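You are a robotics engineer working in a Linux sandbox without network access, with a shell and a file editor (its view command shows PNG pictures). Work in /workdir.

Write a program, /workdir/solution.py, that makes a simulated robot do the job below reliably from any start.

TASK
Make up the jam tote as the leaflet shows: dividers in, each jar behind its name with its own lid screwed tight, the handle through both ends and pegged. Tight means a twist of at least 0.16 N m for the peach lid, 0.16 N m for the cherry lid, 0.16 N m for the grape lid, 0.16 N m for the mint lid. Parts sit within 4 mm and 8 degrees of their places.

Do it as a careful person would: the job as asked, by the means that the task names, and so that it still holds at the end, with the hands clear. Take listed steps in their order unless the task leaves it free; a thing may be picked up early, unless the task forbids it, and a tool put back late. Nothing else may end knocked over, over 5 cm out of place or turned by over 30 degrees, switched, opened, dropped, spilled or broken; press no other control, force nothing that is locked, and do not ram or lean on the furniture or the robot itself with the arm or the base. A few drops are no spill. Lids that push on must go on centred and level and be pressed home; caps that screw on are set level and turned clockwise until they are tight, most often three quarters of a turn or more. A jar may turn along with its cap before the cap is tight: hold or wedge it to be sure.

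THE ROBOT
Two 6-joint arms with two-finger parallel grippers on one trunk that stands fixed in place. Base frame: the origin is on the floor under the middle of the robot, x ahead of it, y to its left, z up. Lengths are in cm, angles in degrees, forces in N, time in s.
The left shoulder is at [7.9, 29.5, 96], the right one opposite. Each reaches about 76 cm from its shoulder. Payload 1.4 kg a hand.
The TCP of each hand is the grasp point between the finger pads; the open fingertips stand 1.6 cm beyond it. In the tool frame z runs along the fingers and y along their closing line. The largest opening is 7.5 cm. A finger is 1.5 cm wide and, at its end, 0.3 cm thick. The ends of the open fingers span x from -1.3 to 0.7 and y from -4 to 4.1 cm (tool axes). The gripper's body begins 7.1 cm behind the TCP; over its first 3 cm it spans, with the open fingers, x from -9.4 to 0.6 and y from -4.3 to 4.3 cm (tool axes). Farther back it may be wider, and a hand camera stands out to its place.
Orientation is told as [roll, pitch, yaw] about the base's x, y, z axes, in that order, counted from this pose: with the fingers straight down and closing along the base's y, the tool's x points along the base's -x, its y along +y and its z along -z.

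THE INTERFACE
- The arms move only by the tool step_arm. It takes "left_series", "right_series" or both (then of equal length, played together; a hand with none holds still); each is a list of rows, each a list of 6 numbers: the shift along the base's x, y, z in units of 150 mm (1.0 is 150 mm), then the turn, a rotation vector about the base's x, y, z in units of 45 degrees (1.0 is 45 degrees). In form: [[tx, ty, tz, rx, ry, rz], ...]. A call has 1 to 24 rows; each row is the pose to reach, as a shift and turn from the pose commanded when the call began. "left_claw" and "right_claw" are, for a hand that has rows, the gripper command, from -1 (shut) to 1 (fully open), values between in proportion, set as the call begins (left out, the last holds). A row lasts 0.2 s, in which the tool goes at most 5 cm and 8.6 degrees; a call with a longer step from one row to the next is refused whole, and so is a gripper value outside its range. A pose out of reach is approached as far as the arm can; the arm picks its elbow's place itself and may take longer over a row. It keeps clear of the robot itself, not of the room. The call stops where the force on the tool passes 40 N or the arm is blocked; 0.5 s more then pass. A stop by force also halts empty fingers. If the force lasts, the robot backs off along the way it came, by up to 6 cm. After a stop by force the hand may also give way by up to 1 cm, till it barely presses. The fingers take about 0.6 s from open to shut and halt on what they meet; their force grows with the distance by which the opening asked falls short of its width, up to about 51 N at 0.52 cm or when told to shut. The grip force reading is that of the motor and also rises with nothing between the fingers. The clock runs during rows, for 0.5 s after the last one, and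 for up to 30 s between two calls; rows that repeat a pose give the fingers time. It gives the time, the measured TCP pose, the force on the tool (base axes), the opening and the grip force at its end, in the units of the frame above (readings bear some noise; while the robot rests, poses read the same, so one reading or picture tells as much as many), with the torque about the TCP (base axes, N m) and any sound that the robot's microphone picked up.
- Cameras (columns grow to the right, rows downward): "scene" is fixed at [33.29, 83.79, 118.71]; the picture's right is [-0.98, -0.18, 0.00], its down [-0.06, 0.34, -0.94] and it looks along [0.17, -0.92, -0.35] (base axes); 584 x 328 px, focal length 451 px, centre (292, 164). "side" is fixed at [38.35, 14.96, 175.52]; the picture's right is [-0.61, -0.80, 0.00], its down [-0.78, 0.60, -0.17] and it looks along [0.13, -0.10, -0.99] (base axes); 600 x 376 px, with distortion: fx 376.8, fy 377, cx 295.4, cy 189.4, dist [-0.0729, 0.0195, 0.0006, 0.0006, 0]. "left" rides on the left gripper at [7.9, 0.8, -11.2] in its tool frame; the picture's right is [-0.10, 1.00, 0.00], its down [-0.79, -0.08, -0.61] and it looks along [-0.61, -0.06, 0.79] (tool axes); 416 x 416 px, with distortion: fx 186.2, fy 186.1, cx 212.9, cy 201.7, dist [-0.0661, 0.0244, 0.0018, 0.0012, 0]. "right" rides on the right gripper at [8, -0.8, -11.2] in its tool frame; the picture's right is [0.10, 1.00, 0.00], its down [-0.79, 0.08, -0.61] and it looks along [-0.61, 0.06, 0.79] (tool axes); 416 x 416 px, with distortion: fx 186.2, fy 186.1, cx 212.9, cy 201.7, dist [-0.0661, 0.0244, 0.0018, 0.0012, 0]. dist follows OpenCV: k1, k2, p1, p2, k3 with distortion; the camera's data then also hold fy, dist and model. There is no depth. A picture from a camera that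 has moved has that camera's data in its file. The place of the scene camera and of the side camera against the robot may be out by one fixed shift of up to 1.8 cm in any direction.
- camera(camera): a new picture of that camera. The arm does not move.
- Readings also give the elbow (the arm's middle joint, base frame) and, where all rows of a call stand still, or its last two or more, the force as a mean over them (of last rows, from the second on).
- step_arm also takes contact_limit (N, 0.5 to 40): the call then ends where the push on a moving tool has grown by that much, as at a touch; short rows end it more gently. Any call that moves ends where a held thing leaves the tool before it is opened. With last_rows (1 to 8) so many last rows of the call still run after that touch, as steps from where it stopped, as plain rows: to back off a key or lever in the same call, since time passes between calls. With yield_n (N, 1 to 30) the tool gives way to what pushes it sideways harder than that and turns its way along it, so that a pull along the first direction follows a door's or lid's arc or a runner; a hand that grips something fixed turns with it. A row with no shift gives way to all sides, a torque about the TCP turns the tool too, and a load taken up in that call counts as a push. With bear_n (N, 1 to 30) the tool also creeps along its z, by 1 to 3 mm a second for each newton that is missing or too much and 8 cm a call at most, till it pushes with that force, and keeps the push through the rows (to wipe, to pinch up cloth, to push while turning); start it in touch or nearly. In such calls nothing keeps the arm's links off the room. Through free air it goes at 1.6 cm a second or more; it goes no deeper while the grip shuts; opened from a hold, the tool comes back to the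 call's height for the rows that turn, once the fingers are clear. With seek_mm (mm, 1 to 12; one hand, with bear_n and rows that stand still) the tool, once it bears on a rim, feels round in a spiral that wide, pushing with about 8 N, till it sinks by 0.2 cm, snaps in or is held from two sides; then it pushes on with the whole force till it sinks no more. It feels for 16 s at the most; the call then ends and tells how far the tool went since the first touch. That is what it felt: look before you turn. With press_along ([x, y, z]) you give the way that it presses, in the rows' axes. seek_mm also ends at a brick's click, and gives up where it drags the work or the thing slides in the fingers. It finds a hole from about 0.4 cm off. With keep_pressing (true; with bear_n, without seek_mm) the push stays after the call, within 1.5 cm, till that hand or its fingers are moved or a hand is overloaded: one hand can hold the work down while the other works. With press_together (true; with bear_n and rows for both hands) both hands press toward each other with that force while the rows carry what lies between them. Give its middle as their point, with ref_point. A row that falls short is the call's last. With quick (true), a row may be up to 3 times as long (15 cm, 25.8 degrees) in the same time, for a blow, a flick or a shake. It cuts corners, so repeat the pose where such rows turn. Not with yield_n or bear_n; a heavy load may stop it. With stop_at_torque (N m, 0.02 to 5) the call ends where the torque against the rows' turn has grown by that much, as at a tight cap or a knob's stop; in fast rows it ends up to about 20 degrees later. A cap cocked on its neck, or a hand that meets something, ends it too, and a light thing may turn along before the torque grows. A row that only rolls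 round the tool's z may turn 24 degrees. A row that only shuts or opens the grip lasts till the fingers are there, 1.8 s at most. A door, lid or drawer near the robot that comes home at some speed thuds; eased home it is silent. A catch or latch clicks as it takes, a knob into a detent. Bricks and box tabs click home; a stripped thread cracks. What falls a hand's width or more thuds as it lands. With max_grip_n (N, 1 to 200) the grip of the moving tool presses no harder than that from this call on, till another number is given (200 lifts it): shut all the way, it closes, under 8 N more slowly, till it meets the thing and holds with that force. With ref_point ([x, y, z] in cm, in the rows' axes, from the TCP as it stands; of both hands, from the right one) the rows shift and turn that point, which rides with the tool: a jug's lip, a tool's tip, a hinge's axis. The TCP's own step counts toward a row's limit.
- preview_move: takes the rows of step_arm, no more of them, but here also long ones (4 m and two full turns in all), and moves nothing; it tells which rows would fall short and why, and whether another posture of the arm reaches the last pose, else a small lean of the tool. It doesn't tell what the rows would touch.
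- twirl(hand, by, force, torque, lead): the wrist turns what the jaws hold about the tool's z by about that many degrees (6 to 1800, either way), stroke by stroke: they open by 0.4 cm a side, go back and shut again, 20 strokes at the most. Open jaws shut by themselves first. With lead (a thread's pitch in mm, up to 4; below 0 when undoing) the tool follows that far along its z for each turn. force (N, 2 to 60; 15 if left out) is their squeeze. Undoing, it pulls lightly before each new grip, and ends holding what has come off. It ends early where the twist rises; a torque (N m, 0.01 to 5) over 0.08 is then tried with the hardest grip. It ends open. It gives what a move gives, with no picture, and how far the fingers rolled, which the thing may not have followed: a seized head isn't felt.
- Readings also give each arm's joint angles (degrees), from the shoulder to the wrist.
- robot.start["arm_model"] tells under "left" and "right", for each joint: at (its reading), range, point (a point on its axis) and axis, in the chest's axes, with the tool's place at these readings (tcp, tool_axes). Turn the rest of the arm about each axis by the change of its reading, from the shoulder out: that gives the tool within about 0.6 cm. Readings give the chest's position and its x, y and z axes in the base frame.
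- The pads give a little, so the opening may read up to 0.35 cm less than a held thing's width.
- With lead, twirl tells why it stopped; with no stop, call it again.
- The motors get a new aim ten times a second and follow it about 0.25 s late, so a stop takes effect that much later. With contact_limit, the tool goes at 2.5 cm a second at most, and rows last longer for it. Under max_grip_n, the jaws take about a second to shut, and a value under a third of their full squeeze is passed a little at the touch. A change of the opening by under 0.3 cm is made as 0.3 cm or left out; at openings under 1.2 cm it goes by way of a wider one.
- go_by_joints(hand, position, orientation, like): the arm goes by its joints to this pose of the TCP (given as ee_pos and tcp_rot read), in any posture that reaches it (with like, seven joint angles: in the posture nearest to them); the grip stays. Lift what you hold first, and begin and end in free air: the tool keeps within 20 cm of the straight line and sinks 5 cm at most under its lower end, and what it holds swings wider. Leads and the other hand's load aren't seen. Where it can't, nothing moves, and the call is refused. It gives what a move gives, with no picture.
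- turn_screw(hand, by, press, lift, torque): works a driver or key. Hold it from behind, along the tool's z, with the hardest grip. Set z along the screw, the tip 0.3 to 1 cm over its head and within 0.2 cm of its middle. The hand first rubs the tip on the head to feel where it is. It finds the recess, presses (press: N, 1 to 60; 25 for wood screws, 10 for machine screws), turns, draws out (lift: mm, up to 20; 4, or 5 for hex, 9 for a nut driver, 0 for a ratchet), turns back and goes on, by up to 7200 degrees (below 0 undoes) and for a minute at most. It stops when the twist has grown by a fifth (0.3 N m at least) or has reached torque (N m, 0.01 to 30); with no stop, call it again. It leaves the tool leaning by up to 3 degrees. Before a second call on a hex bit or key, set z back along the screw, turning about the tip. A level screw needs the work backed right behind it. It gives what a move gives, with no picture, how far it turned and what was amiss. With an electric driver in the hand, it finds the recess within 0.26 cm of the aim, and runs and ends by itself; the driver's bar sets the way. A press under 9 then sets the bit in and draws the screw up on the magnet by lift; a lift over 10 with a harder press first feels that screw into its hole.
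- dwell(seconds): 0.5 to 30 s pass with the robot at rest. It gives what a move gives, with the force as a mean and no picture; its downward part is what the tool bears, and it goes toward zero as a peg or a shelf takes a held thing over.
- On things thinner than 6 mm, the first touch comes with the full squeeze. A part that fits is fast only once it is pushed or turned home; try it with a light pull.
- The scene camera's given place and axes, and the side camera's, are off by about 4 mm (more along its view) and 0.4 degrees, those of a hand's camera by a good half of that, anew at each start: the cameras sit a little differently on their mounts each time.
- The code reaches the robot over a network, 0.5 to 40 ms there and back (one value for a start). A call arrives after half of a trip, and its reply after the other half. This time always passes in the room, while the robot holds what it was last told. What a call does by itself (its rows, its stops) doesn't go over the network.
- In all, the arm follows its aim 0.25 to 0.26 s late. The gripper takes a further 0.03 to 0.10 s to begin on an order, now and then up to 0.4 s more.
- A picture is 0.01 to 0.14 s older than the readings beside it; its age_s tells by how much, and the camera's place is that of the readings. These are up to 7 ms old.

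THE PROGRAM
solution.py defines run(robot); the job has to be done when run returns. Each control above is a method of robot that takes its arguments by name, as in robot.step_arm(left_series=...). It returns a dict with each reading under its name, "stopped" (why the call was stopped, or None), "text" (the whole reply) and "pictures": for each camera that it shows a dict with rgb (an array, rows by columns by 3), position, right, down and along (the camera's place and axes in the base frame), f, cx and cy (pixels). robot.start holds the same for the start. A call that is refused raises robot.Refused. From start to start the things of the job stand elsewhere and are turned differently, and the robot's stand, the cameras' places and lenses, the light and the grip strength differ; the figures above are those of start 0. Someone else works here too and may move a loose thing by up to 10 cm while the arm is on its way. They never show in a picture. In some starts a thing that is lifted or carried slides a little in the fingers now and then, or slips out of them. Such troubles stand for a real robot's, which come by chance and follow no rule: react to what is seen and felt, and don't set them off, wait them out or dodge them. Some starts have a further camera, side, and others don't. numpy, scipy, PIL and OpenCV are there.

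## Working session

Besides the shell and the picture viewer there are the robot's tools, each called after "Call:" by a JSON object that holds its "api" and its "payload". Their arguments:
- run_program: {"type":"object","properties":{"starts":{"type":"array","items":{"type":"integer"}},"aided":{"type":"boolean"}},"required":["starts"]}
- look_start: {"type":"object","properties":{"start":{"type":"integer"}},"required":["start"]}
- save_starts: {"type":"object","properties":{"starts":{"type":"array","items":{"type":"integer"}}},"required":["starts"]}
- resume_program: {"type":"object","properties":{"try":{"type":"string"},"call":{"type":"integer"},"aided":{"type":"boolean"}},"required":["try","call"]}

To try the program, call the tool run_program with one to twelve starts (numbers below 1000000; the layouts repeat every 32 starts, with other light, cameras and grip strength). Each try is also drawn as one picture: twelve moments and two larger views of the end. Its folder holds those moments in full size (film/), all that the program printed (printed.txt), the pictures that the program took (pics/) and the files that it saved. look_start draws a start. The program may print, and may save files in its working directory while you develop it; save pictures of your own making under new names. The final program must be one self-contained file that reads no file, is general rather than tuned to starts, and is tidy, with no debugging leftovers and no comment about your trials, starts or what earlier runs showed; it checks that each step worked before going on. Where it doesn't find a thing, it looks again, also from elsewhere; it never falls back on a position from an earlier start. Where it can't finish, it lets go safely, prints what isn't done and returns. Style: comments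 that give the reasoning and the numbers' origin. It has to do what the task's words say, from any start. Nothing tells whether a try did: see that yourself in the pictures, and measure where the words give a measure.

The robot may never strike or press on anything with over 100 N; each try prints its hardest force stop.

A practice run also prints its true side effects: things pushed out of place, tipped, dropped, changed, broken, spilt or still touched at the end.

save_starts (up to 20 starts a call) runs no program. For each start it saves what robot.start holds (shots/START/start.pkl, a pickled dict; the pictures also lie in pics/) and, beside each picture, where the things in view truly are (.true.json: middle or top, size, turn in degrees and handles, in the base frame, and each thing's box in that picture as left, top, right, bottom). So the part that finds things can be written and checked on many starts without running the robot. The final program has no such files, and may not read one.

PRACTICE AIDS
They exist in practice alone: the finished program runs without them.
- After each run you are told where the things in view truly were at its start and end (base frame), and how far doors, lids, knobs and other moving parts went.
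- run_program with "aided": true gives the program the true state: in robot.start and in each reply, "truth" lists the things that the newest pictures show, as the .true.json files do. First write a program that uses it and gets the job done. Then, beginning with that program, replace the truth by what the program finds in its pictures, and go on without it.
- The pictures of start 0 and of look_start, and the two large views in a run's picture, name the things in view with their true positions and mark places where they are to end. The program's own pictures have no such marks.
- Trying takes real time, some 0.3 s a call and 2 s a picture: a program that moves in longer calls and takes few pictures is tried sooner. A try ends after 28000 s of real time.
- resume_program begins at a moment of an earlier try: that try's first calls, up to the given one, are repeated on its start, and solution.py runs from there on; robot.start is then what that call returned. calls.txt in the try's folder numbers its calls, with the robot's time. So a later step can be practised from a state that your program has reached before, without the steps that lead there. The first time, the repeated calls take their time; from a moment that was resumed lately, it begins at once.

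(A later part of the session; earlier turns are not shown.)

```bash
cd /workdir && cat src/70_world.py src/75_paths.py src/80_looking.py
```

```text
# ---------------------------------------------------------------- what lies where

BOARD_HEIGHT = 74.8  # of its top above the floor; the match with the pictures settles the rest
GRID = 0.3  # cm per cell of the maps in which things are searched for


class Thing:
    """A loose part. It rides on its parent: the tote, a jar, the bar, a hand, or nothing."""

    def __init__(self, name, shape, colour, yaws, solid=None):
        self.name, self.shape, self.colour, self.yaws, self.solid = name, shape, colour, yaws, solid or shape
        self.parent = self.local = None
        self.support = 0.0, 0
        self.turned, self.tight = 0.0, False  # of a lid

    @property
    def T(self):
        return self.parent.T @ self.local if self.parent else self.local

    def put(self, T, parent=None, cm=(0.3, 0.3, 0.02), degrees=(0.2, 0.2, 3)):
        """Sets its pose, and how unsure that is along and about its own axes."""
        self.parent, self.local = parent, inv(parent.T) @ T if parent else T
        self.play = np.r_[cm, np.multiply(degrees, DEG)]
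        self.play[5] *= 1 if len(self.yaws) > 1 else 0.01  # a round thing's turn does not show
        self.cov = np.diag(self.play ** 2)

    def disturb(self, share=1.0):
        self.cov = self.cov + np.diag((share * self.play) ** 2)

    def rides_on(self, what):
        return self.parent is what or isinstance(self.parent, Thing) and self.parent.rides_on(what)

    def doubt(self):
        self.disturb(0.15)
        return Free(self.T[:3, 3], both(self.T) @ np.linalg.cholesky(self.cov))


def colour_map(views, colour, z, xs, ys, scene=()):
    """A map of how much the plane at height z looks like a colour, averaged over the views.
    Cells that no view shows, being out of frame or behind the scene, read as undecided."""
    points = np.stack(np.broadcast_arrays(xs[None], ys[:, None], z), -1).reshape(-1, 3)
    total, weight = np.full(len(points), 0.03), np.full(len(points), 0.15)
    for picture, camera, hands in views:
        local = apply(inv(camera), points)
        pixels = picture.project(local)
        seen = picture.inside(pixels)
        hidden = cast(list(scene) + hands, camera, unit(local[seen]))[0] < np.linalg.norm(local[seen], axis=1) - 0.2
        seen[seen] = ~hidden
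        tint = chroma(picture.colours(pixels.reshape(len(ys), -1, 2))).reshape(-1, 2)
        total += seen * likeness(tint, CHROMA[MATERIAL[colour]])
        weight += seen
    return (total / weight).reshape(len(ys), -1).astype(np.float32)


def best_places(image, xs, ys, shape, attitude, yaws, count):
    """The (merit, pose) at which a shape's outline, seen from above, is best filled in a colour map."""
    step, found = xs[1] - xs[0], []
    n = int((shape.radius * 2 + 1.5) / step)
    for yaw in yaws:
        T = flat(0, 0, yaw) @ attitude
        corners = apply(T, np.vstack(shape.corners))[:, :2]
        outline = cv2.convexHull(np.rint(8 * (corners / step + n)).astype(np.int32))
        inner = cv2.fillConvexPoly(np.zeros((2 * n + 1,) * 2, np.float32), outline, 1, shift=3)
        ring = cv2.dilate(inner, np.ones((9, 9))) - cv2.dilate(inner, np.ones((3, 3)))
        merit = cv2.filter2D(image, -1, inner / inner.sum() - 0.9 * ring / ring.sum(), borderType=cv2.BORDER_REPLICATE)
        peaks = np.argwhere(merit == cv2.dilate(merit, np.ones((7, 7))))
        for i, j in peaks[np.argsort(-merit[tuple(peaks.T)])[:count]]:
            found.append((float(merit[i, j]), shifted(T, (xs[j], ys[i], 0))))
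    best = []
    for merit, T in sorted(found, key=lambda f: -f[0]):
        if all(norm(apply(T, shape.middle) - apply(U, shape.middle)) > 1.5 for _, U in best):
            best.append((merit, T))
    return best[:count]


def find_board(pictures):
    """The board's pose in the base frame, to a centimetre or two, from its blue."""
    views = [(p, p.told, []) for p in pictures]
    xs, ys = np.arange(25, 100, 0.8), np.arange(-60, 60, 0.8)
    image = colour_map(views, "board", BOARD_HEIGHT, xs, ys)
    return best_places(image, xs, ys, BOARD, pose((0, 0, BOARD_HEIGHT)), np.arange(-30, 31, 2), 1)[0][1]


def hand_shapes(gap):
    return [(FINGERS[k], pose((0, k * gap / 2, 0))) for k in (-1, 1)] + [(PALM, np.eye(4))]


class World:
    def __init__(self, robot):
        self.robot = robot
        self.arms = self.left, self.right = Arm(robot, "left"), Arm(robot, "right")
        self.left.other, self.right.other = self.right, self.left
        self.tote = Thing("tote", TOTE, "wood", np.arange(-60, 61, 6))
        self.bar = Thing("handle", BAR, "walnut", np.arange(-90, 90, 3))
        self.dividers = [Thing("divider", DIVIDER, "walnut", np.arange(-90, 90, 15)) for _ in SLOT_Y]
        self.pegs = [Thing("peg", PEG, "peg", [0]) for _ in range(2)]
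        self.jars = {f: Thing(f + " jar", JARS[f], f + " jam", [0], GLASS) for f in FLAVOURS}
        self.lids = {f: Thing(f + " lid", LIDS[f], f, [0]) for f in FLAVOURS}
        self.things = [self.tote, self.bar, *self.jars.values(), *self.lids.values(), *self.dividers, *self.pegs]
        self.views = []  # recent pictures, with their cameras' true poses and the hands in them

    @property
    def known(self):
        return [t for t in self.things if t.local is not None]

    def shapes(self, skip=()):
        return [(BOARD, np.eye(4))] + [(t.shape, t.T) for t in self.known if t not in skip]

    def hands(self):
        return [(shape, arm.T @ T) for arm in self.arms for shape, T in hand_shapes(arm.gap)]

    def look(self, *arms, focus=()):
        """Takes a picture with each arm's camera and brings hands and things into line with it.
        Things in `focus` are searched for over their whole uncertainty. False if nothing fits."""
        pictures = [arm.picture() for arm in arms]
        doubts = {owner: owner.doubt() for owner in [*self.arms, *self.known]}
        chain = lambda owner: (chain(getattr(owner, "parent", None)) + [doubts[owner]]) if owner else []
        things = [Placed(t.shape, t.T, chain(t), t) for t in self.known]
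        views = [(Placed(picture, arm.T @ arm.mount, chain(arm)), [Placed(BOARD, np.eye(4), name="board")] + things
                  + [Placed(shape, a.T @ T, chain(a), measure=False) for a in self.arms for shape, T in hand_shapes(a.gap)])
                 for arm, picture in zip(arms, pictures)]
        match = self.match = Match(views)
        for scale in (1.0, 2.5):
            match.z = np.zeros(len(match.z))
            for arm in arms:
                match.search([doubts[arm]], scale)
            for thing in focus:
                match.search([doubts[thing]], scale)
            match.refine()
            fits = [match.support(view=k) for k in range(len(arms))]
            if all(share > 0.4 and count > 40 for share, count in fits):
                break
        else:
            return False
        found = [placed.T for placed in things]
        for arm in self.arms:
            arm.learn(doubts[arm])
        for thing, T in sorted(zip(self.known, found), key=lambda pair: len(chain(pair[0]))):
            thing.local = inv(thing.parent.T) @ T if thing.parent else T
            thing.cov = both(T).T @ doubts[thing].cov @ both(T)
            thing.support = match.support(thing)
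        self.views += [(picture, arm.T @ arm.mount, self.hands()) for arm, picture in zip(arms, pictures)]
        return True

    def align_camera(self, arm, pictures):
        """Corrects a camera's place on its hand from where the open fingers show."""
        free = Free(arm.mount[:3, 3], np.diag([0.2] * 3 + [0.2 * DEG] * 3))
        hand = [Placed(shape, T, measure=shape is not PALM) for shape, T in hand_shapes(arm.gap)]
        match = Match([(Placed(picture, arm.mount, [free]), hand) for picture in pictures])
        match.search()
        if match.refine().support()[0] > 0.3:
            arm.mount = free.motion() @ arm.mount

    # -- finding things

    def attitudes(self, thing):
        """The ways in which a thing may rest on the board."""
        if thing in self.pegs:  # a lying peg rests on its head
            return [np.eye(4), pose((-2, 0, HEAD_R), turn(EY, 90))]
        return [pose((0, 0, BAR_HALF[2]))] if thing is self.bar else [np.eye(4)]

    def holders(self, thing):
        """The places on the board that are made for a thing."""
        if thing in self.pegs:
            return [pose((-10.5, y, 0.2)) for y in (-3.8, -8.2)]
        if thing in self.dividers:
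            return [pose((-10.5, y, 0)) for y in (7.5, 2.5)]
        return [pose((11.5, -4, 1.8))] if thing is self.bar else []

    def fit(self, thing, T, views, cm, degrees):
        """Matches a thing near a pose. Gives the share of its edges found, their number, and the pose."""
        upright = T[2, 2] > 0.7
        lean = 5 if thing in self.pegs and upright else 0.3
        yaw = 0.01 if upright and len(thing.yaws) == 1 else degrees
        free = Free(apply(T, thing.shape.middle), np.diag([cm, cm, 0.03, lean * DEG, lean * DEG, yaw * DEG]))
        placed = Placed(thing.shape, T, [free], thing)
        rest = self.shapes([t for t in self.things if t is thing or t.rides_on(thing)])
        match = Match([(Placed(picture, camera), [placed] + [Placed(*s, measure=False) for s in rest + hands])
                       for picture, camera, hands in views])
        match.search()
        return (*match.refine().support(), placed.T)

    def find(self, thing, views):
        """Searches the views for a thing and takes the best place if its edges are there."""
        xs, ys = np.arange(-24, 22, GRID), np.arange(-36, 36, GRID)
        others = [t for t in self.things if t is thing or t.rides_on(thing)]
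        guesses = [(T, 0.3, 3) for T in self.holders(thing)]
        for attitude in self.attitudes(thing):
            z = min(apply(attitude, thing.shape.middle + EZ * (thing in self.pegs))[2], 2.6)
            image = colour_map(views, thing.colour, z, xs, ys, self.shapes(others))
            yaws = thing.yaws if attitude[2, 2] > 0.7 else np.arange(0, 360, 30)
            guesses += [(T, 0.6, 2 * (yaws[-1] - yaws[0]) / len(yaws) / 2)
                        for merit, T in best_places(image, xs, ys, thing.shape, attitude, yaws, 4) if merit > 0.12]
        best, best_merit = None, 0.43  # true places score 0.55 to 0.85, false ones up to 0.35
        inside = np.array([c.mean(0) for c in thing.solid.corners])
        for T, cm, degrees in guesses:
            share, count, T = self.fit(thing, T, views, cm, degrees)
            points = apply(T, inside)
            taken = any((t.solid.distance(apply(inv(t.T), points), np.ones(len(points))) < 0.1).any()
                        for t in self.known if t not in others)
            merit = share * count / (count + 8)
            if merit > best_merit and not taken:
                best, best_merit = T, merit
            if best_merit > 0.65:
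                break
        if best is not None:
            thing.put(best)
        return best is not None


# ---------------------------------------------------------------- keeping clear

RNG = np.random.default_rng(1)
ROOM = 1.3  # clearance on the way, where the hand strays by up to a centimetre
NO_BALLS = np.zeros((0, 4))


def load_balls(thing, grip):
    """A thing's edges as points in the frame of the tool that holds it with `grip` (thing in tool)."""
    points = thing.solid.points[::7]
    return np.c_[apply(grip, points), np.zeros(len(points))]


def arm_balls(arm, q, balls):
    """Hand balls (tool frame) and balls along the links in the world, for a stack of joint angles."""
    T, joints, axes = arm.chain(np.atleast_2d(q))
    hand = balls[:, :3] @ T[:, :3, :3].transpose(0, 2, 1) + T[:, None, :3, 3]
    shoulder, elbow, pitch, wrist = joints[:, 1:5].transpose(1, 0, 2)
    # The forearm starts 6 cm above the elbow, and the yaw motor stands out 10 cm from the wrist.
    crook = elbow + 6 * unit(np.cross(pitch - elbow, axes[:, 2]))
    links = [np.linspace(a, b, n, axis=1) for a, b, n in (((shoulder + elbow) / 2, elbow, 4), (crook, pitch, 7),
                                                         (wrist, wrist - 6.5 * axes[:, 4], 3))]
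    return np.concatenate([hand, *links], 1), np.r_[balls[:, 3], np.full(14, 3.7)]


def own_balls(arm, gap=None, coarse=False):
    balls = hand_balls(arm.gap if gap is None else gap)
    if coarse:
        balls = np.vstack([balls[:-len(BODY_BALLS):3], BODY_BALLS])
    return np.vstack([balls, load_balls(arm.held, arm.held.local)]) if arm.held else balls


def clearance(world, arm, q, balls, skip=(), others=None, reach=2.5):
    """The least distance (up to `reach`) from an arm to everything else, for a stack of joint angles.
    `others` are joint angles of the other arm to keep clear of instead of its present ones."""
    points, radii = arm_balls(arm, q, balls)
    count, points = len(points), points.reshape(-1, 3)
    radii = np.tile(radii, count)
    x, y, z = points.T
    # Off the board nothing is modelled, so stay high: the leaflet leans behind it, things may lie
    # beside it, and the robot's stand is in front.
    far = np.minimum.reduce([np.maximum(z + 0.8, -21 - x), 0.89 * (18.5 - x) + 0.45 * z,
                             np.maximum.reduce([33 - np.abs(y), z - 10.5, -12 - x]), x + 56])
    solids = [(BOARD, np.eye(4))] + [(t.solid, t.T) for t in world.known if t not in skip and not t.rides_on(arm)]
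    low = np.flatnonzero(z - radii < max(apply(T, s.middle)[2] + s.radius for s, T in solids[1:] or solids) + reach)
    for shape, T in solids:
        far[low] = np.minimum(far[low], shape.distance(apply(inv(T), points[low]), radii[low] + reach))
    if others is None or len(others):
        centres, sizes = arm_balls(arm.other, arm.other.q if others is None else others, own_balls(arm.other, coarse=True))
        sizes, centres = np.tile(sizes, len(centres)) + 1.5, centres.reshape(-1, 3)
        near = np.flatnonzero(box_distance(points, centres.min(0), centres.max(0)) < radii + sizes.max() + reach)
        far[near] = np.minimum(far[near], (cdist(points[near], centres) - sizes).min(1))
    return np.minimum((far - radii).reshape(count, -1).min(1), reach)


def span(arm, a, b):
    """About how far the farthest part of the hand goes between two postures."""
    A, B = arm.pose(a), arm.pose(b)
    return max(norm(B[:3, 3] - A[:3, 3]), 0.3 * np.abs(b - a).max(), 15 * norm(twist(A, B)[3:]))


def standoff(world, arm, T, balls, skip=()):
    """A pose in the open from which the tool can go straight to T."""
    back = -T[:3, 2] * (1, 1, 0)
    shifts = np.array([(side[0], side[1], up) for up in (2, 3.5, 6, 9) for side in
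                       [(0, 0), *(k * unit(back)[:2] for k in (1.5, 3)), (1.5, 0), (-1.5, 0), (0, 1.5), (0, -1.5)]])
    shares = np.linspace(0, 1, 7)
    q, leeway = arm.solve(poses(T[:3, 3] + shifts[:, None] * shares[:, None], T[:3, :3]))
    clear = clearance(world, arm, q.reshape(-1, 6), balls, skip).reshape(len(shifts), -1)
    merit = (np.minimum(clear[:, -1], ROOM + 0.3) + 3 * np.minimum(clear - clear[:, :1], 0).min(1)
             + np.minimum(clear, 0.8).mean(1) - 0.02 * np.linalg.norm(shifts, axis=1) - 9 * (leeway.min(1) < 1))
    return shifted(T, shifts[merit.argmax()])


def route(world, arm, goal):
    """Postures to pass on the way to a goal: none, one or two, each leg straight in the joints."""
    balls, start = own_balls(arm, coarse=True), arm.q
    ends = clearance(world, arm, np.array([start, goal]), balls)
    checked = {}

    def free(a, b):
        if (a, b) not in checked:
            q = np.linspace(nodes[a], nodes[b], int(span(arm, nodes[a], nodes[b]) / 1.2) + 3)
            # Next to a tight start or goal the full room cannot be asked for.
            need = np.minimum.reduce([np.full(len(q), ROOM)] + [
                room - 0.15 + 0.1 * np.abs(q - end).max(1) for room, end in zip(ends, (start, goal))])
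            checked[a, b] = (clearance(world, arm, q, balls, reach=ROOM + 0.1) > need - 1e-6).all()
        return checked[a, b]

    nodes = [start, goal]
    if free(0, 1):
        return [goal]
    for width in (1.0, 2.0, 3.0):
        shares = RNG.choice([0, 0, 0.25, 0.5, 0.75, 1, 1], 70)[:, None]
        T = arm.pose(start + shares * (goal - start) + RNG.normal(size=(70, 6)) * 4 * (width - 1))
        T[:, :3, 3] += RNG.normal(size=(70, 3)) * (1.5 * width) + np.outer(RNG.uniform(2, 8 + 6 * width, 70), (-0.3, 0, 1))
        q, leeway = arm.solve(T)
        q = q[leeway > 3]
        nodes += list(q[clearance(world, arm, q, balls) > ROOM + 0.3]) if len(q) else []
        places = np.hstack([arm.pose(np.array(nodes))[:, :3, 3], 0.2 * np.array(nodes)])
        d = cdist(places, places)
        cost = d[0][:, None] + d + d[1][None] + 3 * (d > 0)
        budget = len(checked) + 160
        for a, b in zip(*np.unravel_index(np.argsort(cost, None), cost.shape)):
            if min(a, b) > 1 and free(0, a) and free(b, 1) and (a == b or free(a, b)):
                return [nodes[i] for i in dict.fromkeys((a, b, 1))]
            if len(checked) > budget:
                break
    raise Trouble(f"no free way for the {arm.side} arm")


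def swing(arm, postures, pace=2.6):
    """Moves straight in the joints from posture to posture."""
    path, last = [], arm.q
    for q in postures:
        path += list(last + np.outer(eased(int(span(arm, last, q) / pace) + 2), q - last))
        last = q
    if not arm.follow(path, hold=2):
        raise Trouble(f"the {arm.side} arm was stopped: {arm.reply['stopped']}")


def withdraw(world, arm):
    """Takes the hand out into the open, if it is close to something."""
    balls = own_balls(arm)
    if clearance(world, arm, arm.q, balls)[0] < ROOM:
        arm.follow(arm.line(standoff(world, arm, arm.T, balls)), free=False)


def travel(world, arm, T):
    """Takes the tool to a pose in the open."""
    goal, leeway = arm.solve(T)
    if leeway < 0:
        raise Trouble(f"out of the {arm.side} arm's reach")
    withdraw(world, arm)
    swing(arm, route(world, arm, goal))


# ---------------------------------------------------------------- where to look from


def park(world, arm):
    T = arm.base @ pose((31, arm.sign * 32, 101), aimed(-arm.sign * 10, 15))
    if norm(twist(arm.T, T)[:3]) > 3:
        travel(world, arm, T)


def viewpoint(world, arm, points, postures=None, distance=18, scene=None):
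    """A tool pose from which the arm's camera sees most of some points from close by. With the
    `postures` of the other arm, it keeps clear of them and looks across that arm's line of sight."""
    n, target = 8000, points.mean(0)
    R = aimed(RNG.uniform(-140, 140, n), RNG.uniform(-15, 50, n), RNG.uniform(-25, 25, n))
    # The fingers fill the picture's lower half, so the target goes into the upper one.
    rays = unit(np.c_[RNG.uniform(-0.55, 0.55, n), RNG.uniform(-0.7, -0.25, n), np.ones(n)])
    ranges = distance * RNG.uniform(0.85, 1.9, n)
    T = poses(target - np.einsum("nij,nj->ni", R, apply(arm.mount, rays * ranges[:, None])), R)
    T, ranges = np.concatenate([arm.T[None], T]), np.r_[0, ranges]
    eyes = (T @ arm.mount)[:, :3, 3]
    ranges[0] = norm(eyes[0] - target)
    q, leeway = arm.solve(T)
    merit = (-ranges / distance - 0.002 * np.abs(q - arm.q).max(1) + 0.01 * np.minimum(leeway, 15)
             - 0.01 * np.maximum(np.abs(q[:, 4]) - 60, 0))
    merit[0] += 0.2  # staying saves a move
    scene = list(scene or world.shapes())
    if postures is not None:
        tool = arm.other.pose(postures[0])
        across = np.cross(unit(target - eyes), unit(target - (tool @ arm.other.mount)[:3, 3]))
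        merit += 1.5 * np.minimum(np.linalg.norm(across, axis=1), 0.85)
    else:
        tool = arm.other.T
    scene += [(shape, tool @ T) for shape, T in hand_shapes(arm.other.gap)]
    order = np.flatnonzero(leeway > 5)
    # A first sieve with a few balls leaves out what is plainly too near the other arm.
    centres, sizes = arm_balls(arm.other, arm.other.q if postures is None else postures, BODY_BALLS)
    for ball in BODY_BALLS[[0, 3, 12, 15, -1]]:
        gaps = cdist(T[order] @ np.r_[ball[:3], 1] @ np.eye(4, 3), centres.reshape(-1, 3)) - np.tile(sizes, len(centres))
        order = order[gaps.min(1) > ball[3] + 3]
    order = order[np.argsort(-merit[order])]
    best, best_merit, tried = None, -np.inf, 0
    for part in np.array_split(order, len(order) // 40 + 1):
        for i in part[clearance(world, arm, q[part], own_balls(arm, coarse=True), others=postures) > ROOM + 0.5]:
            camera = T[i] @ arm.mount
            local = apply(inv(camera), points)
            own = [(shape, T[i] @ U) for shape, U in hand_shapes(arm.gap)]
            seen = (arm.lens.inside(arm.lens.project(local), 15)
                    & (cast(scene + own, camera, unit(local))[0] > np.linalg.norm(local, axis=1) - 0.3))
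            value = merit[i] + 1.5 * np.log(seen.mean() + 0.02)
            if value > best_merit:
                best, best_merit = T[i], value
            tried += 1
        if tried > 50:
            break
    if best is None:
        raise Trouble(f"no place for the {arm.side} camera")
    return best


def outline(shape, T, around=None, radius=np.inf):
    """Some dozens of points on a shape's edges, in the world, near a point if one is given."""
    points = apply(T, shape.points)
    if around is not None:
        points = points[np.linalg.norm(points - around, axis=1) < radius]
    return points[::len(points) // 40 + 1]


def inspect(world, arm, points, focus=(), distance=18):
    """Takes an arm's camera to some points and looks at them."""
    T = viewpoint(world, arm, points, distance=distance)
    if norm(twist(arm.T, T)) > 0.1:
        travel(world, arm, T)
    return world.look(arm, focus=focus)


def search_for(world, things, views=()):
    """Finds things in the given views, or else in new ones from all over the board."""
    missing = [t for t in things if not (views and world.find(t, views))]
    fresh = len(world.views)
    for x, y in ((-8, -6), (-6, 14), (-6, -18), (8, -12), (8, 14), (0, 0), (-14, 24), (-14, -24)):
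        if not missing:
            return
        arm = world.left if y > 0 else world.right
        if abs(arm.other.T[1, 3] - y) < 25 and not arm.other.held:
            park(world, arm.other)
        patch = np.array([(x + dx, y + dy, 1.5) for dx in (-6, 0, 6) for dy in (-7, 0, 7)])
        if inspect(world, arm, patch, distance=22):
            views = world.views[max(fresh, len(world.views) - 3):]
            missing = [t for t in missing if not world.find(t, views)]
    if missing:
        raise Trouble("cannot find the " + ", the ".join(t.name for t in missing))


def survey(world):
    """Looks over the table from high up with both hands, and finds the board and all the parts."""
    robot, pictures = world.robot, {arm: [] for arm in world.arms}
    for arm in world.arms:
        swing(arm, [arm.solve(pose((40, arm.sign * 14, 101), aimed(-arm.sign * 8, 12)))[0]])
        pictures[arm].append(arm.picture())
    fixed = [Picture(data) for name, data in robot.start["pictures"].items() if name not in ("left", "right")]
    base = inv(find_board(fixed + [taken[0] for taken in pictures.values()]))
    for arm in world.arms:
        arm.base = base
        world.align_camera(arm, pictures[arm] + [arm.lens])
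    for x, y, z, course, tilt in ((None,) * 5, (-11, 19, 21, 25, 22), (-15, 10, 27, 0, 5)):
        for arm in world.arms:
            if x is not None:
                swing(arm, [arm.solve(pose((x, arm.sign * y, z), aimed(-arm.sign * course, tilt)))[0]])
            world.look(arm)
        if len(world.views) >= 4:
            break
    if not world.views:
        raise Trouble("cannot find the board")
    search_for(world, world.things, list(world.views))
```

```bash
cd /workdir && cat src/85_handling.py src/87_lids.py src/90_job.py tools/hook.py
```

```text
# ---------------------------------------------------------------- gripping and setting in

GRIP_POINT = np.array([0.05, 0, 0.9])  # on the pads, near enough to the tips for low things
ROUND = np.arange(-180, 180, 5.0)
SHOULDER = np.arange(6) == 1
# A joint that backs off by BACK_OFF degrees and comes again stops within about SCATTER of its aim.
BACK_OFF = np.array([0.9, 1.2, 1.4, 2.0, 2.0, 2.0])
SCATTER = np.array([0.09, 0.12, 0.13, 0.14, 0.12, 0.12])
JOINT_SETS = np.array(list(itertools.product((False, True), repeat=6))[1:])


def grips_at(point, yaws, tilts):
    """Tool poses in a thing's frame that pinch it at a point: one row per tilt, one column per yaw."""
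    R = aimed(np.asarray(yaws, float)[None], np.asarray(tilts, float)[:, None])
    return poses(np.asarray(point) - R @ GRIP_POINT, R)


def rate(world, arm, T, gap, skip, rise=3.0, strict=True):
    """The merit of tool poses: room for the fingers and the hand, there and `rise` higher, and for
    the joints. Poses that will not do get -inf."""
    stack = T.reshape(-1, 4, 4)
    q, leeway = arm.solve(stack)
    above, leeway_above = arm.solve(pose((0, 0, rise)) @ stack)
    leeway = np.minimum(leeway, leeway_above)
    merit = (0.5 * np.log(np.clip(leeway, 1, 25) / 25) + 0.4 - 0.001 * np.abs(q[:, 4:]).sum(1)
             - 0.01 * np.maximum(np.abs(q[:, 4]) - 60, 0))
    merit[leeway < (5 if strict else 1)] = -np.inf
    fingers = hand_balls(gap)[:-len(BODY_BALLS)]
    for balls, least, enough, weight in ((BODY_BALLS, 0.3, 2.2, 0.8), (fingers, 0.03, 0.8, 0.7)):
        k = np.flatnonzero(merit > -np.inf)
        if len(k):
            room = np.minimum(*(clearance(world, arm, p[k], balls, skip, [], enough) for p in (q, above)))
            gain = weight * np.log(np.maximum(room + 0.15, 0.01) / (enough + 0.15)) + 1
            merit[k] += np.where(room > (least if strict else -0.15), gain, -np.inf)
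    return merit.reshape(T.shape[:-2])


def choose_grip(world, thing, grips, opening, goal_merit, arms=None):
    """The arm and the grip that do best both where the thing is and where it is to go.
    goal_merit(arm) rates each row of grips for the latter."""
    best = -np.inf, None, None
    for arm in arms or world.arms:
        here, there = rate(world, arm, thing.T @ grips, opening, [thing]), goal_merit(arm)
        merit = here + there[:, None] + np.minimum(here, there[:, None])
        row, column = np.unravel_index(merit.argmax(), merit.shape)
        if merit[row, column] > best[0]:
            best = merit[row, column], arm, grips[row, column]
    return best[1:]


def settle(world, arm, goal, point, cm, degrees, tries=10, skip=()):
    """Brings a point of the tool to where the goal pose has it, within tolerances along and about
    the world's axes. Joints stick, so a few of them at a time back off and come again."""
    weights, shift = 1 / np.r_[cm, np.multiply(degrees, DEG)], pose(point)
    balls = own_balls(arm)
    for attempt in range(tries + 1):
        T = arm.T
        miss = weights * twist(T @ shift, goal @ shift)
        if norm(miss) < 1 + 0.04 * attempt or attempt == tries:
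            return norm(miss) < 1.6
        J = arm.jacobian(arm.q)
        J = weights[:, None] * np.vstack([J[:3] + np.cross(J[3:].T, T[:3, :3] @ point).T, J[3:]])
        steps = (np.linalg.pinv(J[None] * JOINT_SETS[:, None]) @ miss) * JOINT_SETS
        left = ((miss - steps @ J.T) ** 2).sum(1) + 0.6 * JOINT_SETS @ ((J * SCATTER) ** 2).sum(0)
        joints, step = JOINT_SETS[left.argmin()], steps[left.argmin()]
        aim = arm.q + step
        # Each comes from the side that has room, by choice from the side that it came from before.
        ways = np.unique((2.0 * np.vstack([JOINT_SETS, np.zeros(6)]) - 1) * joints, axis=0)
        backs = np.vstack([-ways * BACK_OFF * k for k in (1, 0.5)])
        room = clearance(world, arm, np.vstack([aim, aim + backs]), balls, skip, reach=1.0)
        merit = (5 * np.minimum(room[1:] - min(room[0], 0.4), 0) + 0.3 * (np.arange(len(backs)) < len(ways))
                 - 0.02 * (np.sign(backs) * (arm.way + 2 * np.sign(step) * (np.abs(step) > 1))).sum(1))
        back = backs[merit.argmax()] * (merit.max() > -0.3)
        back = np.where(step * back < -back * back, -step, back)  # it is that far back already
        arm.follow(aim + np.outer((1, 0.45, 0.12, 0), back), joints=joints, hold=2)


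def approach(world, arm, T, gap=None):
    """Goes to the open place before a tool pose, with the other arm out of the way."""
    if gap is not None and not np.isclose(arm.gap, gap, atol=0.3):
        withdraw(world, arm)
        arm.grip(gap)
    before = standoff(world, arm, T, own_balls(arm))
    if clearance(world, arm, arm.solve(np.array([before, T]))[0], own_balls(arm), world.things).min() < \
            clearance(world, arm, arm.solve(np.array([before, T]))[0], own_balls(arm), world.things, []).min():
        park(world, arm.other)
    try:
        travel(world, arm, before)
    except Trouble:
        park(world, arm.other)
        travel(world, arm, before)


def seen(thing, least=0.4):
    return thing.support[0] > least and thing.support[1] >= 12


def confirm(world, arm, thing):
    """Looks whether a thing is still where it was; if not, finds it anew. True if it has stayed."""
    before = thing.T
    thing.disturb(1.0)
    if not (world.look(arm, focus=[thing]) and seen(thing)):
        search_for(world, [thing], world.views[-1:])
    moved = twist(before, thing.T)
    return norm(moved[:3]) < 0.8 and norm(moved[3:]) < 8 * DEG


def pick(world, arm, thing, grip, opening, width, force, tolerance=0.15):
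    """Takes a thing with a grip given in its frame, and lifts it clear."""
    approach(world, arm, thing.T @ grip, opening)
    if not confirm(world, arm, thing):
        raise Trouble(f"the {thing.name} was moved")
    for attempt in range(3):
        arm.follow(arm.line(shifted(thing.T @ grip, (0, 0, 0.25)), 0.8), hold=2)
        if not confirm(world, arm, thing):
            raise Trouble(f"the {thing.name} was moved")
        if settle(world, arm, thing.T @ grip, GRIP_POINT, [tolerance] * 3, [2.5] * 3, 4):
            break
        withdraw(world, arm)
    arm.grip(0, force, rows=7)
    if abs(arm.gap - (width - 0.12)) > 0.3:
        arm.grip(opening)
        thing.disturb(2)
        raise Trouble(f"the fingers missed the {thing.name}")
    take_over(arm, thing, inv(grip))
    up = arm.line(standoff(world, arm, arm.T, own_balls(arm)))
    arm.follow(up, free=False)


def take(world, thing, grips, width, force, goal_merit):
    """Gets a thing into a hand, unless it is in one already, and gives that arm."""
    if thing.parent in world.arms:
        return thing.parent
    opening = min(width + 1.8, WIDEST)
    arm, grip = choose_grip(world, thing, grips, opening, goal_merit)
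    if arm is None:
        raise Trouble(f"the {thing.name} is out of reach")
    pick(world, arm, thing, grip, opening, width, force)
    return arm


def take_over(arm, thing, planned):
    """The pads centre the thing between them; along them it stays where it was."""
    local = inv(arm.T) @ thing.T
    point = apply(inv(planned), GRIP_POINT)
    local[1, 3] -= apply(local, point)[1]
    arm.held = thing
    thing.put(arm.T @ local, arm, [0.15] * 3, [2.5] * 3)


def let_go(arm, gap, parent):
    thing, T = arm.held, arm.held.T
    arm.grip(gap)
    arm.held = None
    thing.put(T, parent, [0.15] * 3, [2] * 3)


def watch(world, arm, T, places, points):
    """Puts the other arm's camera where it sees the points, while this arm works at the tool poses
    `places` with the held thing at T."""
    scene = world.shapes([arm.held]) + [(arm.held.shape, T)]
    view = viewpoint(world, arm.other, points, arm.solve(np.array(places))[0], scene=scene)
    if norm(twist(arm.other.T, view)) > 0.1:
        travel(world, arm.other, view)


def check_hold(world, arm, *focus):
    """Looks with both cameras at the held thing and at where it goes."""
    thing = arm.held
    if arm.gap < 0.1 or arm.reply["stopped"]:
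        raise Trouble(f"the {thing.name} slipped out")
    thing.disturb(0.7)
    if not world.look(arm, arm.other, focus=[*focus, thing]):
        raise Trouble("the pictures do not fit")


def bring(world, arm, goal, host, depth, places=()):
    """Carries the held thing to above its seat in a host, and has both cameras look at it.
    `places` are further tool poses that the other arm has to leave free."""
    thing = arm.held
    over = shifted(host.T @ goal, (0, 0, depth + 0.6))
    tool = over @ inv(thing.local)
    approach(world, arm, tool)
    watch(world, arm, over, [tool, arm.T, shifted(tool, -depth * EZ), *places],
          np.vstack([outline(thing.shape, over), outline(host.shape, host.T, over[:3, 3], 4.5)]))
    check_hold(world, arm, *dict.fromkeys([world.tote, host]))


def dip_shift(arm, point, drop):
    """How a point of the tool moves when the shoulder alone lowers it by `drop`, and by what angle."""
    J = arm.jacobian(arm.q)[:, 1]
    way = J[:3] + np.cross(J[3:], arm.T[:3, :3] @ point)
    return way * drop / -way[2], drop / -way[2]


def set_in(world, arm, goal, host, depth, cm, degrees, hover=0.35):
    """Lowers the held thing into a seat `depth` deep, at pose `goal` in the frame of `host`.
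    The last millimetres before the rim are made by the shoulder alone, since joints that start
    again stray sideways."""
    thing = arm.held
    tool = lambda up: shifted(host.T @ goal, (0, 0, up)) @ inv(thing.local)
    height = lambda: apply(inv(host.T @ goal), thing.T[:3, 3])[2]
    for attempt in range(6):
        arm.follow(arm.line(tool(depth + hover + 0.3), 0.8), hold=2)
        for _ in range(3):
            check_hold(world, arm, host)
            point, before = thing.local[:3, 3], arm.q
            aim = shifted(tool(depth), -dip_shift(arm, point, max(height() - depth, 0.2))[0] * (1, 1, 0) + hover * EZ)
            settle(world, arm, aim, point, cm, degrees)
            if np.abs(arm.q - before).max() < 1.0:
                break
        for _ in range(3):
            arm.follow([arm.q + SHOULDER * dip_shift(arm, point, min(height() - depth + 0.65, 1.2))[1]],
                       joints=SHOULDER, free=False, hold=2)
            if height() < depth - 0.35:
                break
        host.disturb(0.3)
        if height() < depth - 0.35:
            return
    raise Trouble(f"the {thing.name} does not go in")


def press_home(arm, goal, host, force=3.0):
    """Lowers the held thing the rest of the way, straight down from where it has entered."""
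    thing = arm.held
    height = lambda: apply(inv(host.T @ goal), thing.T[:3, 3])[2]
    for extra in (0, 0.2, 0.5):
        aim = shifted(host.T @ goal, -extra * EZ) @ inv(thing.local)
        arm.follow(arm.line(aim, 0.6), push=np.r_[0, 0, -force * (extra > 0), 0, 0, 0], free=False, hold=2)
        if height() < 0.12:
            break
    host.disturb(0.7)
    return height() < 0.3


def best_turn(world, arm, goal, yaws, gap, rise=3.0):
    """The turn about its own z in which the held thing is best set down at a goal."""
    options = poses(np.zeros(3), turns(2, np.asarray(yaws, float)))
    merit = rate(world, arm, goal @ options @ inv(arm.held.local), gap, [], rise, False)
    if merit.max() == -np.inf:
        raise Trouble(f"no room to set the {arm.held.name} down")
    return options[merit.argmax()]


# ---------------------------------------------------------------- lids
# No hand can reach the tote with its fingers upright, and the posts and neighbours leave little
# room, so a lid is turned in strokes, the slanted hand swinging round it. Nothing can hold a jar in
# its cell; pressing it on the tote's floor does, with about 0.012 N m for each newton.

LID_REST, LID_SEAT = 4.6, 4.3  # a lid's underside above the jar's foot: set on, and screwed home
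LID_OPENING = 5.3
THREAD = 290  # degrees of strokes to the seat: 250 of thread, and the jar creeps along a little
TIGHT = 0.24  # N m as read: the 0.16 that is asked, plus 0.08 that joint friction may add
COURSES, LID_TILTS = np.arange(-180, 180, 2.5), np.arange(15, 65, 5)


def lid_grips(courses, tilts):
    """Grips 2 mm short of the lid's middle, which keeps the fingertips off the tote's ends."""
    grips = grips_at((0, 0, 1.05), courses, tilts)
    grips[..., :3, 3] -= 0.2 * unit(grips[..., :3, 2] * (1, 1, 0))
    return grips


def cell(flavour):
    """A jar's place in the tote; at the ends 0.5 mm off the middle, so that its lid clears the post."""
    return pose((0, np.clip(CELL_Y[flavour], -7.9, 7.9), FLOOR_Z))


def lid_place(world, flavour, height=LID_SEAT):
    """The lid's pose on its jar, square to the board."""
    return pose(apply(world.jars[flavour].T, height * EZ))


def course(T):
    return heading(np.cross(T[:3, 1], EZ))


def arcs(world, arm, flavour, tilts):
    """For each tilt, the best range of courses over which a hand can turn a lid: (merit, from, to)."""
    found, skip = [], [world.lids[flavour], world.jars[flavour]]
    for row in rate(world, arm, lid_place(world, flavour) @ lid_grips(COURSES, tilts), LID_OPENING, skip, 0.4):
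        best = -np.inf, 0, 0
        for a, b in np.flatnonzero(np.diff(np.r_[0, row > -np.inf, 0])).reshape(-1, 2):
            for low, high in itertools.combinations(range(a, b), 2):
                if 3 <= high - low <= 28:
                    best = max(best, (np.log(high - low) + 0.4 * row[low:high + 1].min(), COURSES[high], COURSES[low]))
        found.append(best)
    return np.array(found)


def swings(arm, T, axis, angles, drift=np.zeros(3)):
    """Poses and joint angles that swing the tool about the vertical through a point, which drifts."""
    T = np.array([shifted(about(axis, turn(EZ, a)) @ T, drift * a / angles[-1]) for a in angles])
    q, leeway = arm.solve(T)
    if leeway.min() < 0:
        raise Trouble("a turn is out of reach")
    return T, q


def stroke(world, arm, flavour, degrees, force):
    """Turns the gripped lid clockwise while bearing down on it, and steers its jar toward the middle
    of the cell. Gives the angle made and the twist (N m) that was felt at the end."""
    start, axis = arm.T, world.lids[flavour].T[:3, 3]
    drift = (world.tote.T @ cell(flavour) - world.jars[flavour].T)[:3, 3] * (1, 1, 0)
    shares = np.r_[0, 0, np.linspace(0, 1, int(degrees / 4) + 2)]
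    T, q = swings(arm, start, axis, -degrees * shares, drift)
    down = -force * np.minimum(np.arange(1, len(q) + 1) / 3.5, 1)[:, None] * EZ
    push = np.c_[down, np.cross(axis - T[:, :3, 3], down) / 100]
    felt = 0.0
    if arm.follow(q, push=push, hold=0):
        felt = arm.torque[2] + np.cross(T[-1, :3, 3] - axis, arm.force)[2] / 100
        arm.follow(q[[-1] * 3], push=np.outer((0.6, 0.2, 0), push[-1]), joints=np.zeros(6, bool))
    world.jars[flavour].disturb()
    world.lids[flavour].disturb()
    world.tote.disturb(0.3)
    return -twist(start, arm.T)[5] / DEG, felt


def check_lid(world, flavour, highest, *arms):
    """Looks whether a lid sits level and centred on its jar, and no higher than it should."""
    lid, jar = world.lids[flavour], world.jars[flavour]
    if not (world.look(*arms, focus=[jar, lid]) and seen(lid)):
        raise Trouble(f"the {lid.name} is not on its jar")
    x, y, z = lid.local[:3, 3]
    if np.hypot(x, y) > 0.3 or z > highest or angle(lid.T[:3, 2], EZ) > 5:
        raise Trouble(f"the {lid.name} sits askew")


def set_lid(world, flavour):
    """Sets a lid on its jar and gives it a first stroke."""
    lid, jar = world.lids[flavour], world.jars[flavour]
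    arm = take(world, lid, lid_grips(ROUND, LID_TILTS), 2 * LID_R, 200,
               lambda arm: arcs(world, arm, flavour, LID_TILTS)[:, 0])
    grip = inv(lid.local)
    merit, start, end = arcs(world, arm, flavour, [angle(grip[:3, 2], -EZ)])[0]
    if merit == -np.inf:
        raise Trouble(f"no room to turn the {lid.name}")
    goal = inv(jar.T) @ lid_place(world, flavour, LID_REST) @ flat(0, 0, start - course(grip))
    sweep = about(jar.T[:3, 3], turn(EZ, end - start)) @ jar.T @ goal @ grip
    bring(world, arm, goal, jar, JAR_H - LID_REST, [sweep])
    set_in(world, arm, goal, jar, JAR_H - LID_REST, (0.07, 0.07, 0.15), (1.2, 1.2, 4))
    lid.turned = stroke(world, arm, flavour, start - end, 6)[0]
    let_go(arm, LID_OPENING, jar)
    check_lid(world, flavour, LID_REST + 0.2, arm, arm.other)
    lid.put(jar.T @ pose((0, 0, lid.local[2, 3])), jar, (0.02, 0.02, 0.08), [0.3] * 3)


def straddle(world, arm, flavour, start, tilt):
    """Brings the open fingers round a lid that is on its jar."""
    lid, jar = world.lids[flavour], world.jars[flavour]
    grip = lambda: pose(lid.T[:3, 3]) @ lid_grips([start], [tilt])[0, 0]
    back = wrap(start - course(arm.T))
    before = about(lid.T[:3, 3], turn(EZ, -back)) @ grip()
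    if norm(twist(arm.T, before)[:3]) > 0.8 or abs(back) > 80:
        approach(world, arm, grip(), LID_OPENING)
        confirm(world, arm, world.tote)
        arm.follow(arm.line(grip(), 0.8), hold=2)
    elif abs(back) > 2:
        arm.follow(swings(arm, before, lid.T[:3, 3], back * eased(int(abs(back) / 4) + 3))[1], hold=2)
    check_lid(world, flavour, LID_REST + 0.2, arm)
    settle(world, arm, grip(), GRIP_POINT, (0.18, 0.18, 0.15), (2.5, 2.5, 4), 3)
    arm.grip(0)
    if abs(arm.gap - 2 * LID_R) > 0.45:
        arm.grip(LID_OPENING)
        raise Trouble(f"the fingers missed the {lid.name}")


def best_arc(world, flavour):
    """The arm and the tilt that turn a lid best; an arm that is there already is preferred."""
    at = world.lids[flavour].T[:3, 3]
    merit = np.array([arcs(world, arm, flavour, LID_TILTS)[:, 0] + 0.3 * (norm(arm.T[:3, 3] - at) < 3)
                      * (np.abs(LID_TILTS - angle(arm.T[:3, 2], -EZ)) < 2.5) for arm in world.arms])
    if merit.max() == -np.inf:
        raise Trouble(f"no room to turn the {flavour} lid")
    which, row = np.unravel_index(merit.argmax(), merit.shape)
    return world.arms[which], LID_TILTS[row]


def screw_lid(world, flavour):
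    """Runs a lid down its thread under a light press, then tightens it under a hard one."""
    lid = world.lids[flavour]
    arm, tilt = best_arc(world, flavour)
    _, start, end = arcs(world, arm, flavour, [tilt])[0]
    force, firm = 26, 0
    while firm < 2:
        if lid.turned > 3 * THREAD:
            raise Trouble(f"the {lid.name} does not get tight")
        straddle(world, arm, flavour, start, tilt)
        # A hard stroke is kept short, or the arm reports that it is blocked.
        hard = lid.turned > THREAD
        made, felt = stroke(world, arm, flavour, min(start - end, 32 if hard else 70), force if hard else 9)
        dev('stroke', flavour, arm.side, tilt, start, end, 'made %.0f total %.0f felt %.2f' % (made, lid.turned + made, felt), force, 'lid z %.2f' % lid.local[2, 3], twist(cell(flavour), world.jars[flavour].local)[:2]); rel(world, flavour)
        arm.grip(LID_OPENING)
        lid.turned += max(made, 5)
        if hard:
            firm += felt > TIGHT
            force = min(force + 2 * (0 < felt < TIGHT + 0.03), 32)
    check_lid(world, flavour, LID_SEAT + 0.15, arm)
    lid.tight = True
    withdraw(world, arm)


# ---------------------------------------------------------------- the job


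def fit_into_tote(world, thing, goal, point, yaws, width, force, cm, degrees):
    """Takes a divider or a jar at a point and sets it into the tote at a goal in the tote's frame."""
    tote, grips, release = world.tote, grips_at(point, yaws, np.arange(15, 65, 5)), width + 0.9
    arm = take(world, thing, grips, width, force, lambda arm: rate(world, arm, tote.T @ goal @ grips, release, [thing]).max(1))
    goal = goal @ best_turn(world, arm, tote.T @ goal, yaws, release)
    depth = WALL_Z - FLOOR_Z
    bring(world, arm, goal, tote, depth)
    set_in(world, arm, goal, tote, depth, cm, degrees)
    home = press_home(arm, goal, tote)
    let_go(arm, release, tote)
    withdraw(world, arm)
    world.look(arm, arm.other, focus=[tote, thing])
    print(thing.name, home, twist(goal, thing.local) * [1, 1, 1, 57, 57, 57], thing.support)


def work(world):
    if not world.known:
        survey(world)
    for divider, y in zip(sorted(world.dividers, key=lambda d: -d.T[1, 3]), SLOT_Y):
        if divider.parent is None:
            fit_into_tote(world, divider, pose((0, y, FLOOR_Z)), (0, 0, 2.5), (0, 180), DIVIDER_T, 200,
                          (0.06, 0.06, 0.15), (2.5, 1.5, 0.7))
            save_state('divider')
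    for flavour in ("peach", "mint", "grape", "cherry"):
        if world.jars[flavour].parent is None:
            fit_into_tote(world, world.jars[flavour], pose((0, CELL_Y[flavour], FLOOR_Z)), (0, 0, 5.05), ROUND, 3.9, 30,
                          (0.12, 0.12, 0.2), (2, 2, 10))
            save_state('jar')
    for jar in world.jars.values():
        jar.put(world.tote.T @ pose(np.r_[jar.local[:2, 3], FLOOR_Z]), world.tote, (0.15, 0.15, 0.02), [0.3] * 3)
    for flavour in ("peach", "mint", "grape", "cherry"):
        if world.lids[flavour].parent is None:
            set_lid(world, flavour)
            save_state('lid')
        if not getattr(world.lids[flavour], 'tight', False):
            screw_lid(world, flavour)
            save_state('tight')


def run(robot):
    work(World(robot))
# ---- dev hooks (never part of the final program)
import pickle, time, traceback, builtins
np.set_printoptions(suppress=True, linewidth=200, precision=2)
_log = open('dev.txt', 'w'); _N = [0, 0]; _W = [None]
def dev(*a): builtins.print('[%d]' % _N[0], *a, file=_log, flush=True)
def print(*a, **k): dev('PRINT', *a); builtins.print(*a, **k)
_TW = np.array([1, 1, 1, 57.3, 57.3, 57.3])
class _Robot:
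    def __init__(s, r): s.r = r; s.start = r.start; s.Refused = r.Refused; s.truth = None
    def __getattr__(s, n):
        def call(**k):
            o = getattr(s.r, n)(**k); _N[0] += 1
            if o.get('stopped'): dev('STOPPED', o['stopped'])
            extra = [l for l in o['text'].split('\n') if n != 'camera' and ('reach' in l or not l.startswith(('left', 'right', 'clock', 'chest', 'truth', 'stop')))]
            if extra: dev('TEXT', extra)
            if n == 'camera' and o.get('truth'): s.truth = o['truth']
            return o
        return call
def _draw(m, k, scale=2):
    pic = m.views[k][0].what; im = cv2.resize(pic.rgb.astype(np.uint8), None, fx=scale, fy=scale, interpolation=cv2.INTER_CUBIC)
    n = np.cumsum([0] + [len(e.owner) for e in m.edges])
    for p, h in zip(m.edges[k].pixels, m.hit[n[k]:n[k + 1]]):
        cv2.circle(im, tuple(np.round(((p + .5) * scale - .5) * 4).astype(int)), 2, (0, 255, 0) if h > .4 else (255, 0, 255), -1, cv2.LINE_AA, 2)
    return im[:300 * scale]
_look = World.look
def _look2(self, *arms, focus=(), **k):
    T0 = [a.T for a in arms]; F0 = [t.T for t in focus]; t0 = time.process_time()
    ok = _look(self, *arms, focus=focus, **k); m = self.match; m.linearise()
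    cv2.imwrite('look%04d.jpg' % _N[0], np.hstack([_draw(m, i) for i in range(len(arms))])[..., ::-1], [1, 88])
    dev('look', ok, '%.1fs' % (time.process_time() - t0), *['%s %.2f/%d %s' % (a.side[0], *m.support(view=i), twist(T, a.T)[:3]) for i, (a, T) in enumerate(zip(arms, T0))],
        *['| %s %.2f/%d %s' % (t.name, *t.support, twist(T, t.T) * _TW) for t, T in zip(focus, F0)])
    return ok
World.look = _look2
def _wrap(name, after=None):
    f = globals()[name]
    def g(*a, **k):
        n0 = _N[0]; t0 = time.process_time()
        try: r = f(*a, **k)
        except Trouble as e: dev(name, 'TROUBLE', e); raise
        dev(name, 'calls', _N[0] - n0, '%.1fs' % (time.process_time() - t0), after(r, *a, **k) if after else '')
        return r
    globals()[name] = g
def _ct(T): return 'at %s course %.0f tilt %.0f' % (T[:3, 3], heading(np.cross(T[:3, 1], EZ)), angle(T[:3, 2], -EZ))
_wrap('settle', lambda r, w, arm, goal, point, *a, **k: (r, twist(arm.T @ pose(point), goal @ pose(point)) * _TW))
_wrap('travel', lambda r, w, arm, T, **k: '%s %s q %s err %s' % (arm.side, _ct(T), arm.q.round(), twist(arm.T, T)[:3]))
_wrap('pick', lambda r, w, arm, thing, *a, **k: '%s %s gap %.2f' % (arm.side, thing.name, arm.gap))
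for _n in ('set_in', 'survey', 'search_for'): _wrap(_n)
_wrap('press_home', lambda r, arm, goal, host, *a, **k: (r, twist(host.T @ goal, arm.held.T) * _TW))
_init = World.__init__
def _init2(self, robot): _init(self, robot); _W[0] = self
World.__init__ = _init2
def save_state(tag):
    w = _W[0]; r = w.robot; keep = (w.views, getattr(w, 'match', None)); w.views, w.match, w.robot = [], None, None
    for a in w.arms: a.robot = None; a.lens.rgb = None; a.reply = {'stopped': None, 'text': ''}
    import copyreg, io
    shapes = {id(v): k for k, v in _shapes().items()}
    class P(pickle.Pickler):
        def persistent_id(s, o):
            if isinstance(o, Shape): return shapes[id(o)]
            if isinstance(o, type) and o.__name__ in _CLS and o is globals()[o.__name__]: return 'cls:' + o.__name__
    with open('state_%04d_%s.pkl' % (_N[0], tag), 'wb') as f: P(f).dump(w)
    w.views, w.match = keep; w.robot = r
    for a in w.arms: a.robot = r
    dev('STATE', tag)
_CLS = ('World', 'Arm', 'Thing', 'Filter', 'Kinematics', 'Picture')
def _shapes(): return dict(TOTE=TOTE, BAR=BAR, DIVIDER=DIVIDER, PEG=PEG, GLASS=GLASS, **{'J' + k: v for k, v in JARS.items()}, **{'L' + k: v for k, v in LIDS.items()})
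def load_state(data, robot):
    import io
    class U(pickle.Unpickler):
        def persistent_load(s, k): return globals()[k[4:]] if k.startswith('cls:') else _shapes()[k]
    w = U(io.BytesIO(data)).load(); w.robot = robot; _W[0] = w
    for a in w.arms: a.robot = robot; a.kin.low[2] = 26
    return w
_run = run
def truth(w, key):
    dev('TRUTH', *['%s %s yaw %s tilt %s;' % (t['name'], t['centre'], t.get('yaw'), t.get('tilt')) for t in w.robot.truth or [] if key in t['name'] or t['name'] == 'wooden tote'])
def run(robot):
    try:
        if 'STATE' in globals():
            import base64, zlib
            _N[0] = STATE[0]; r = _Robot(robot); w = load_state(zlib.decompress(base64.b64decode(STATE[1])), r); work(w)
        else: _run(_Robot(robot))
    except Exception: dev(traceback.format_exc()); builtins.print(traceback.format_exc()[-400:])
    try: save_state('end')
    except Exception: dev(traceback.format_exc())
def rel(world, f):
    t = {t['name']: t for t in world.robot.truth or []}
    j, l = t.get(f + ' jam jar'), t.get(f + ' lid')
    if j and l: dev('REL', wrap(l['yaw'] - j['yaw']), j['yaw'], j['centre'], l['centre'], l['tilt'], *[(x['centre'], x['yaw']) for n, x in t.items() if 'tote' in n and 'leaf' not in n])
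_log2 = open('moves.txt', 'w'); _follow = Arm.follow
def _follow2(self, path, push=None, joints=None, **k):
    q0 = self.q.copy(); T0 = self.T; r = _follow(self, path, push=push, joints=joints, **k); goal = np.array(path)[-1]
    builtins.print('[%d]' % _N[0], self.side[0], 'q', self.q.round(1), 'asked', goal - q0, 'first', np.array(path)[0] - q0, 'miss', self.q - goal, 'j', ''.join(map(str, joints * 1)) if joints is not None else '-', 'xyz miss', twist(self.pose(goal), self.T)[:3], 'F', self.force, file=_log2, flush=True)
    return r
Arm.follow = _follow2
```

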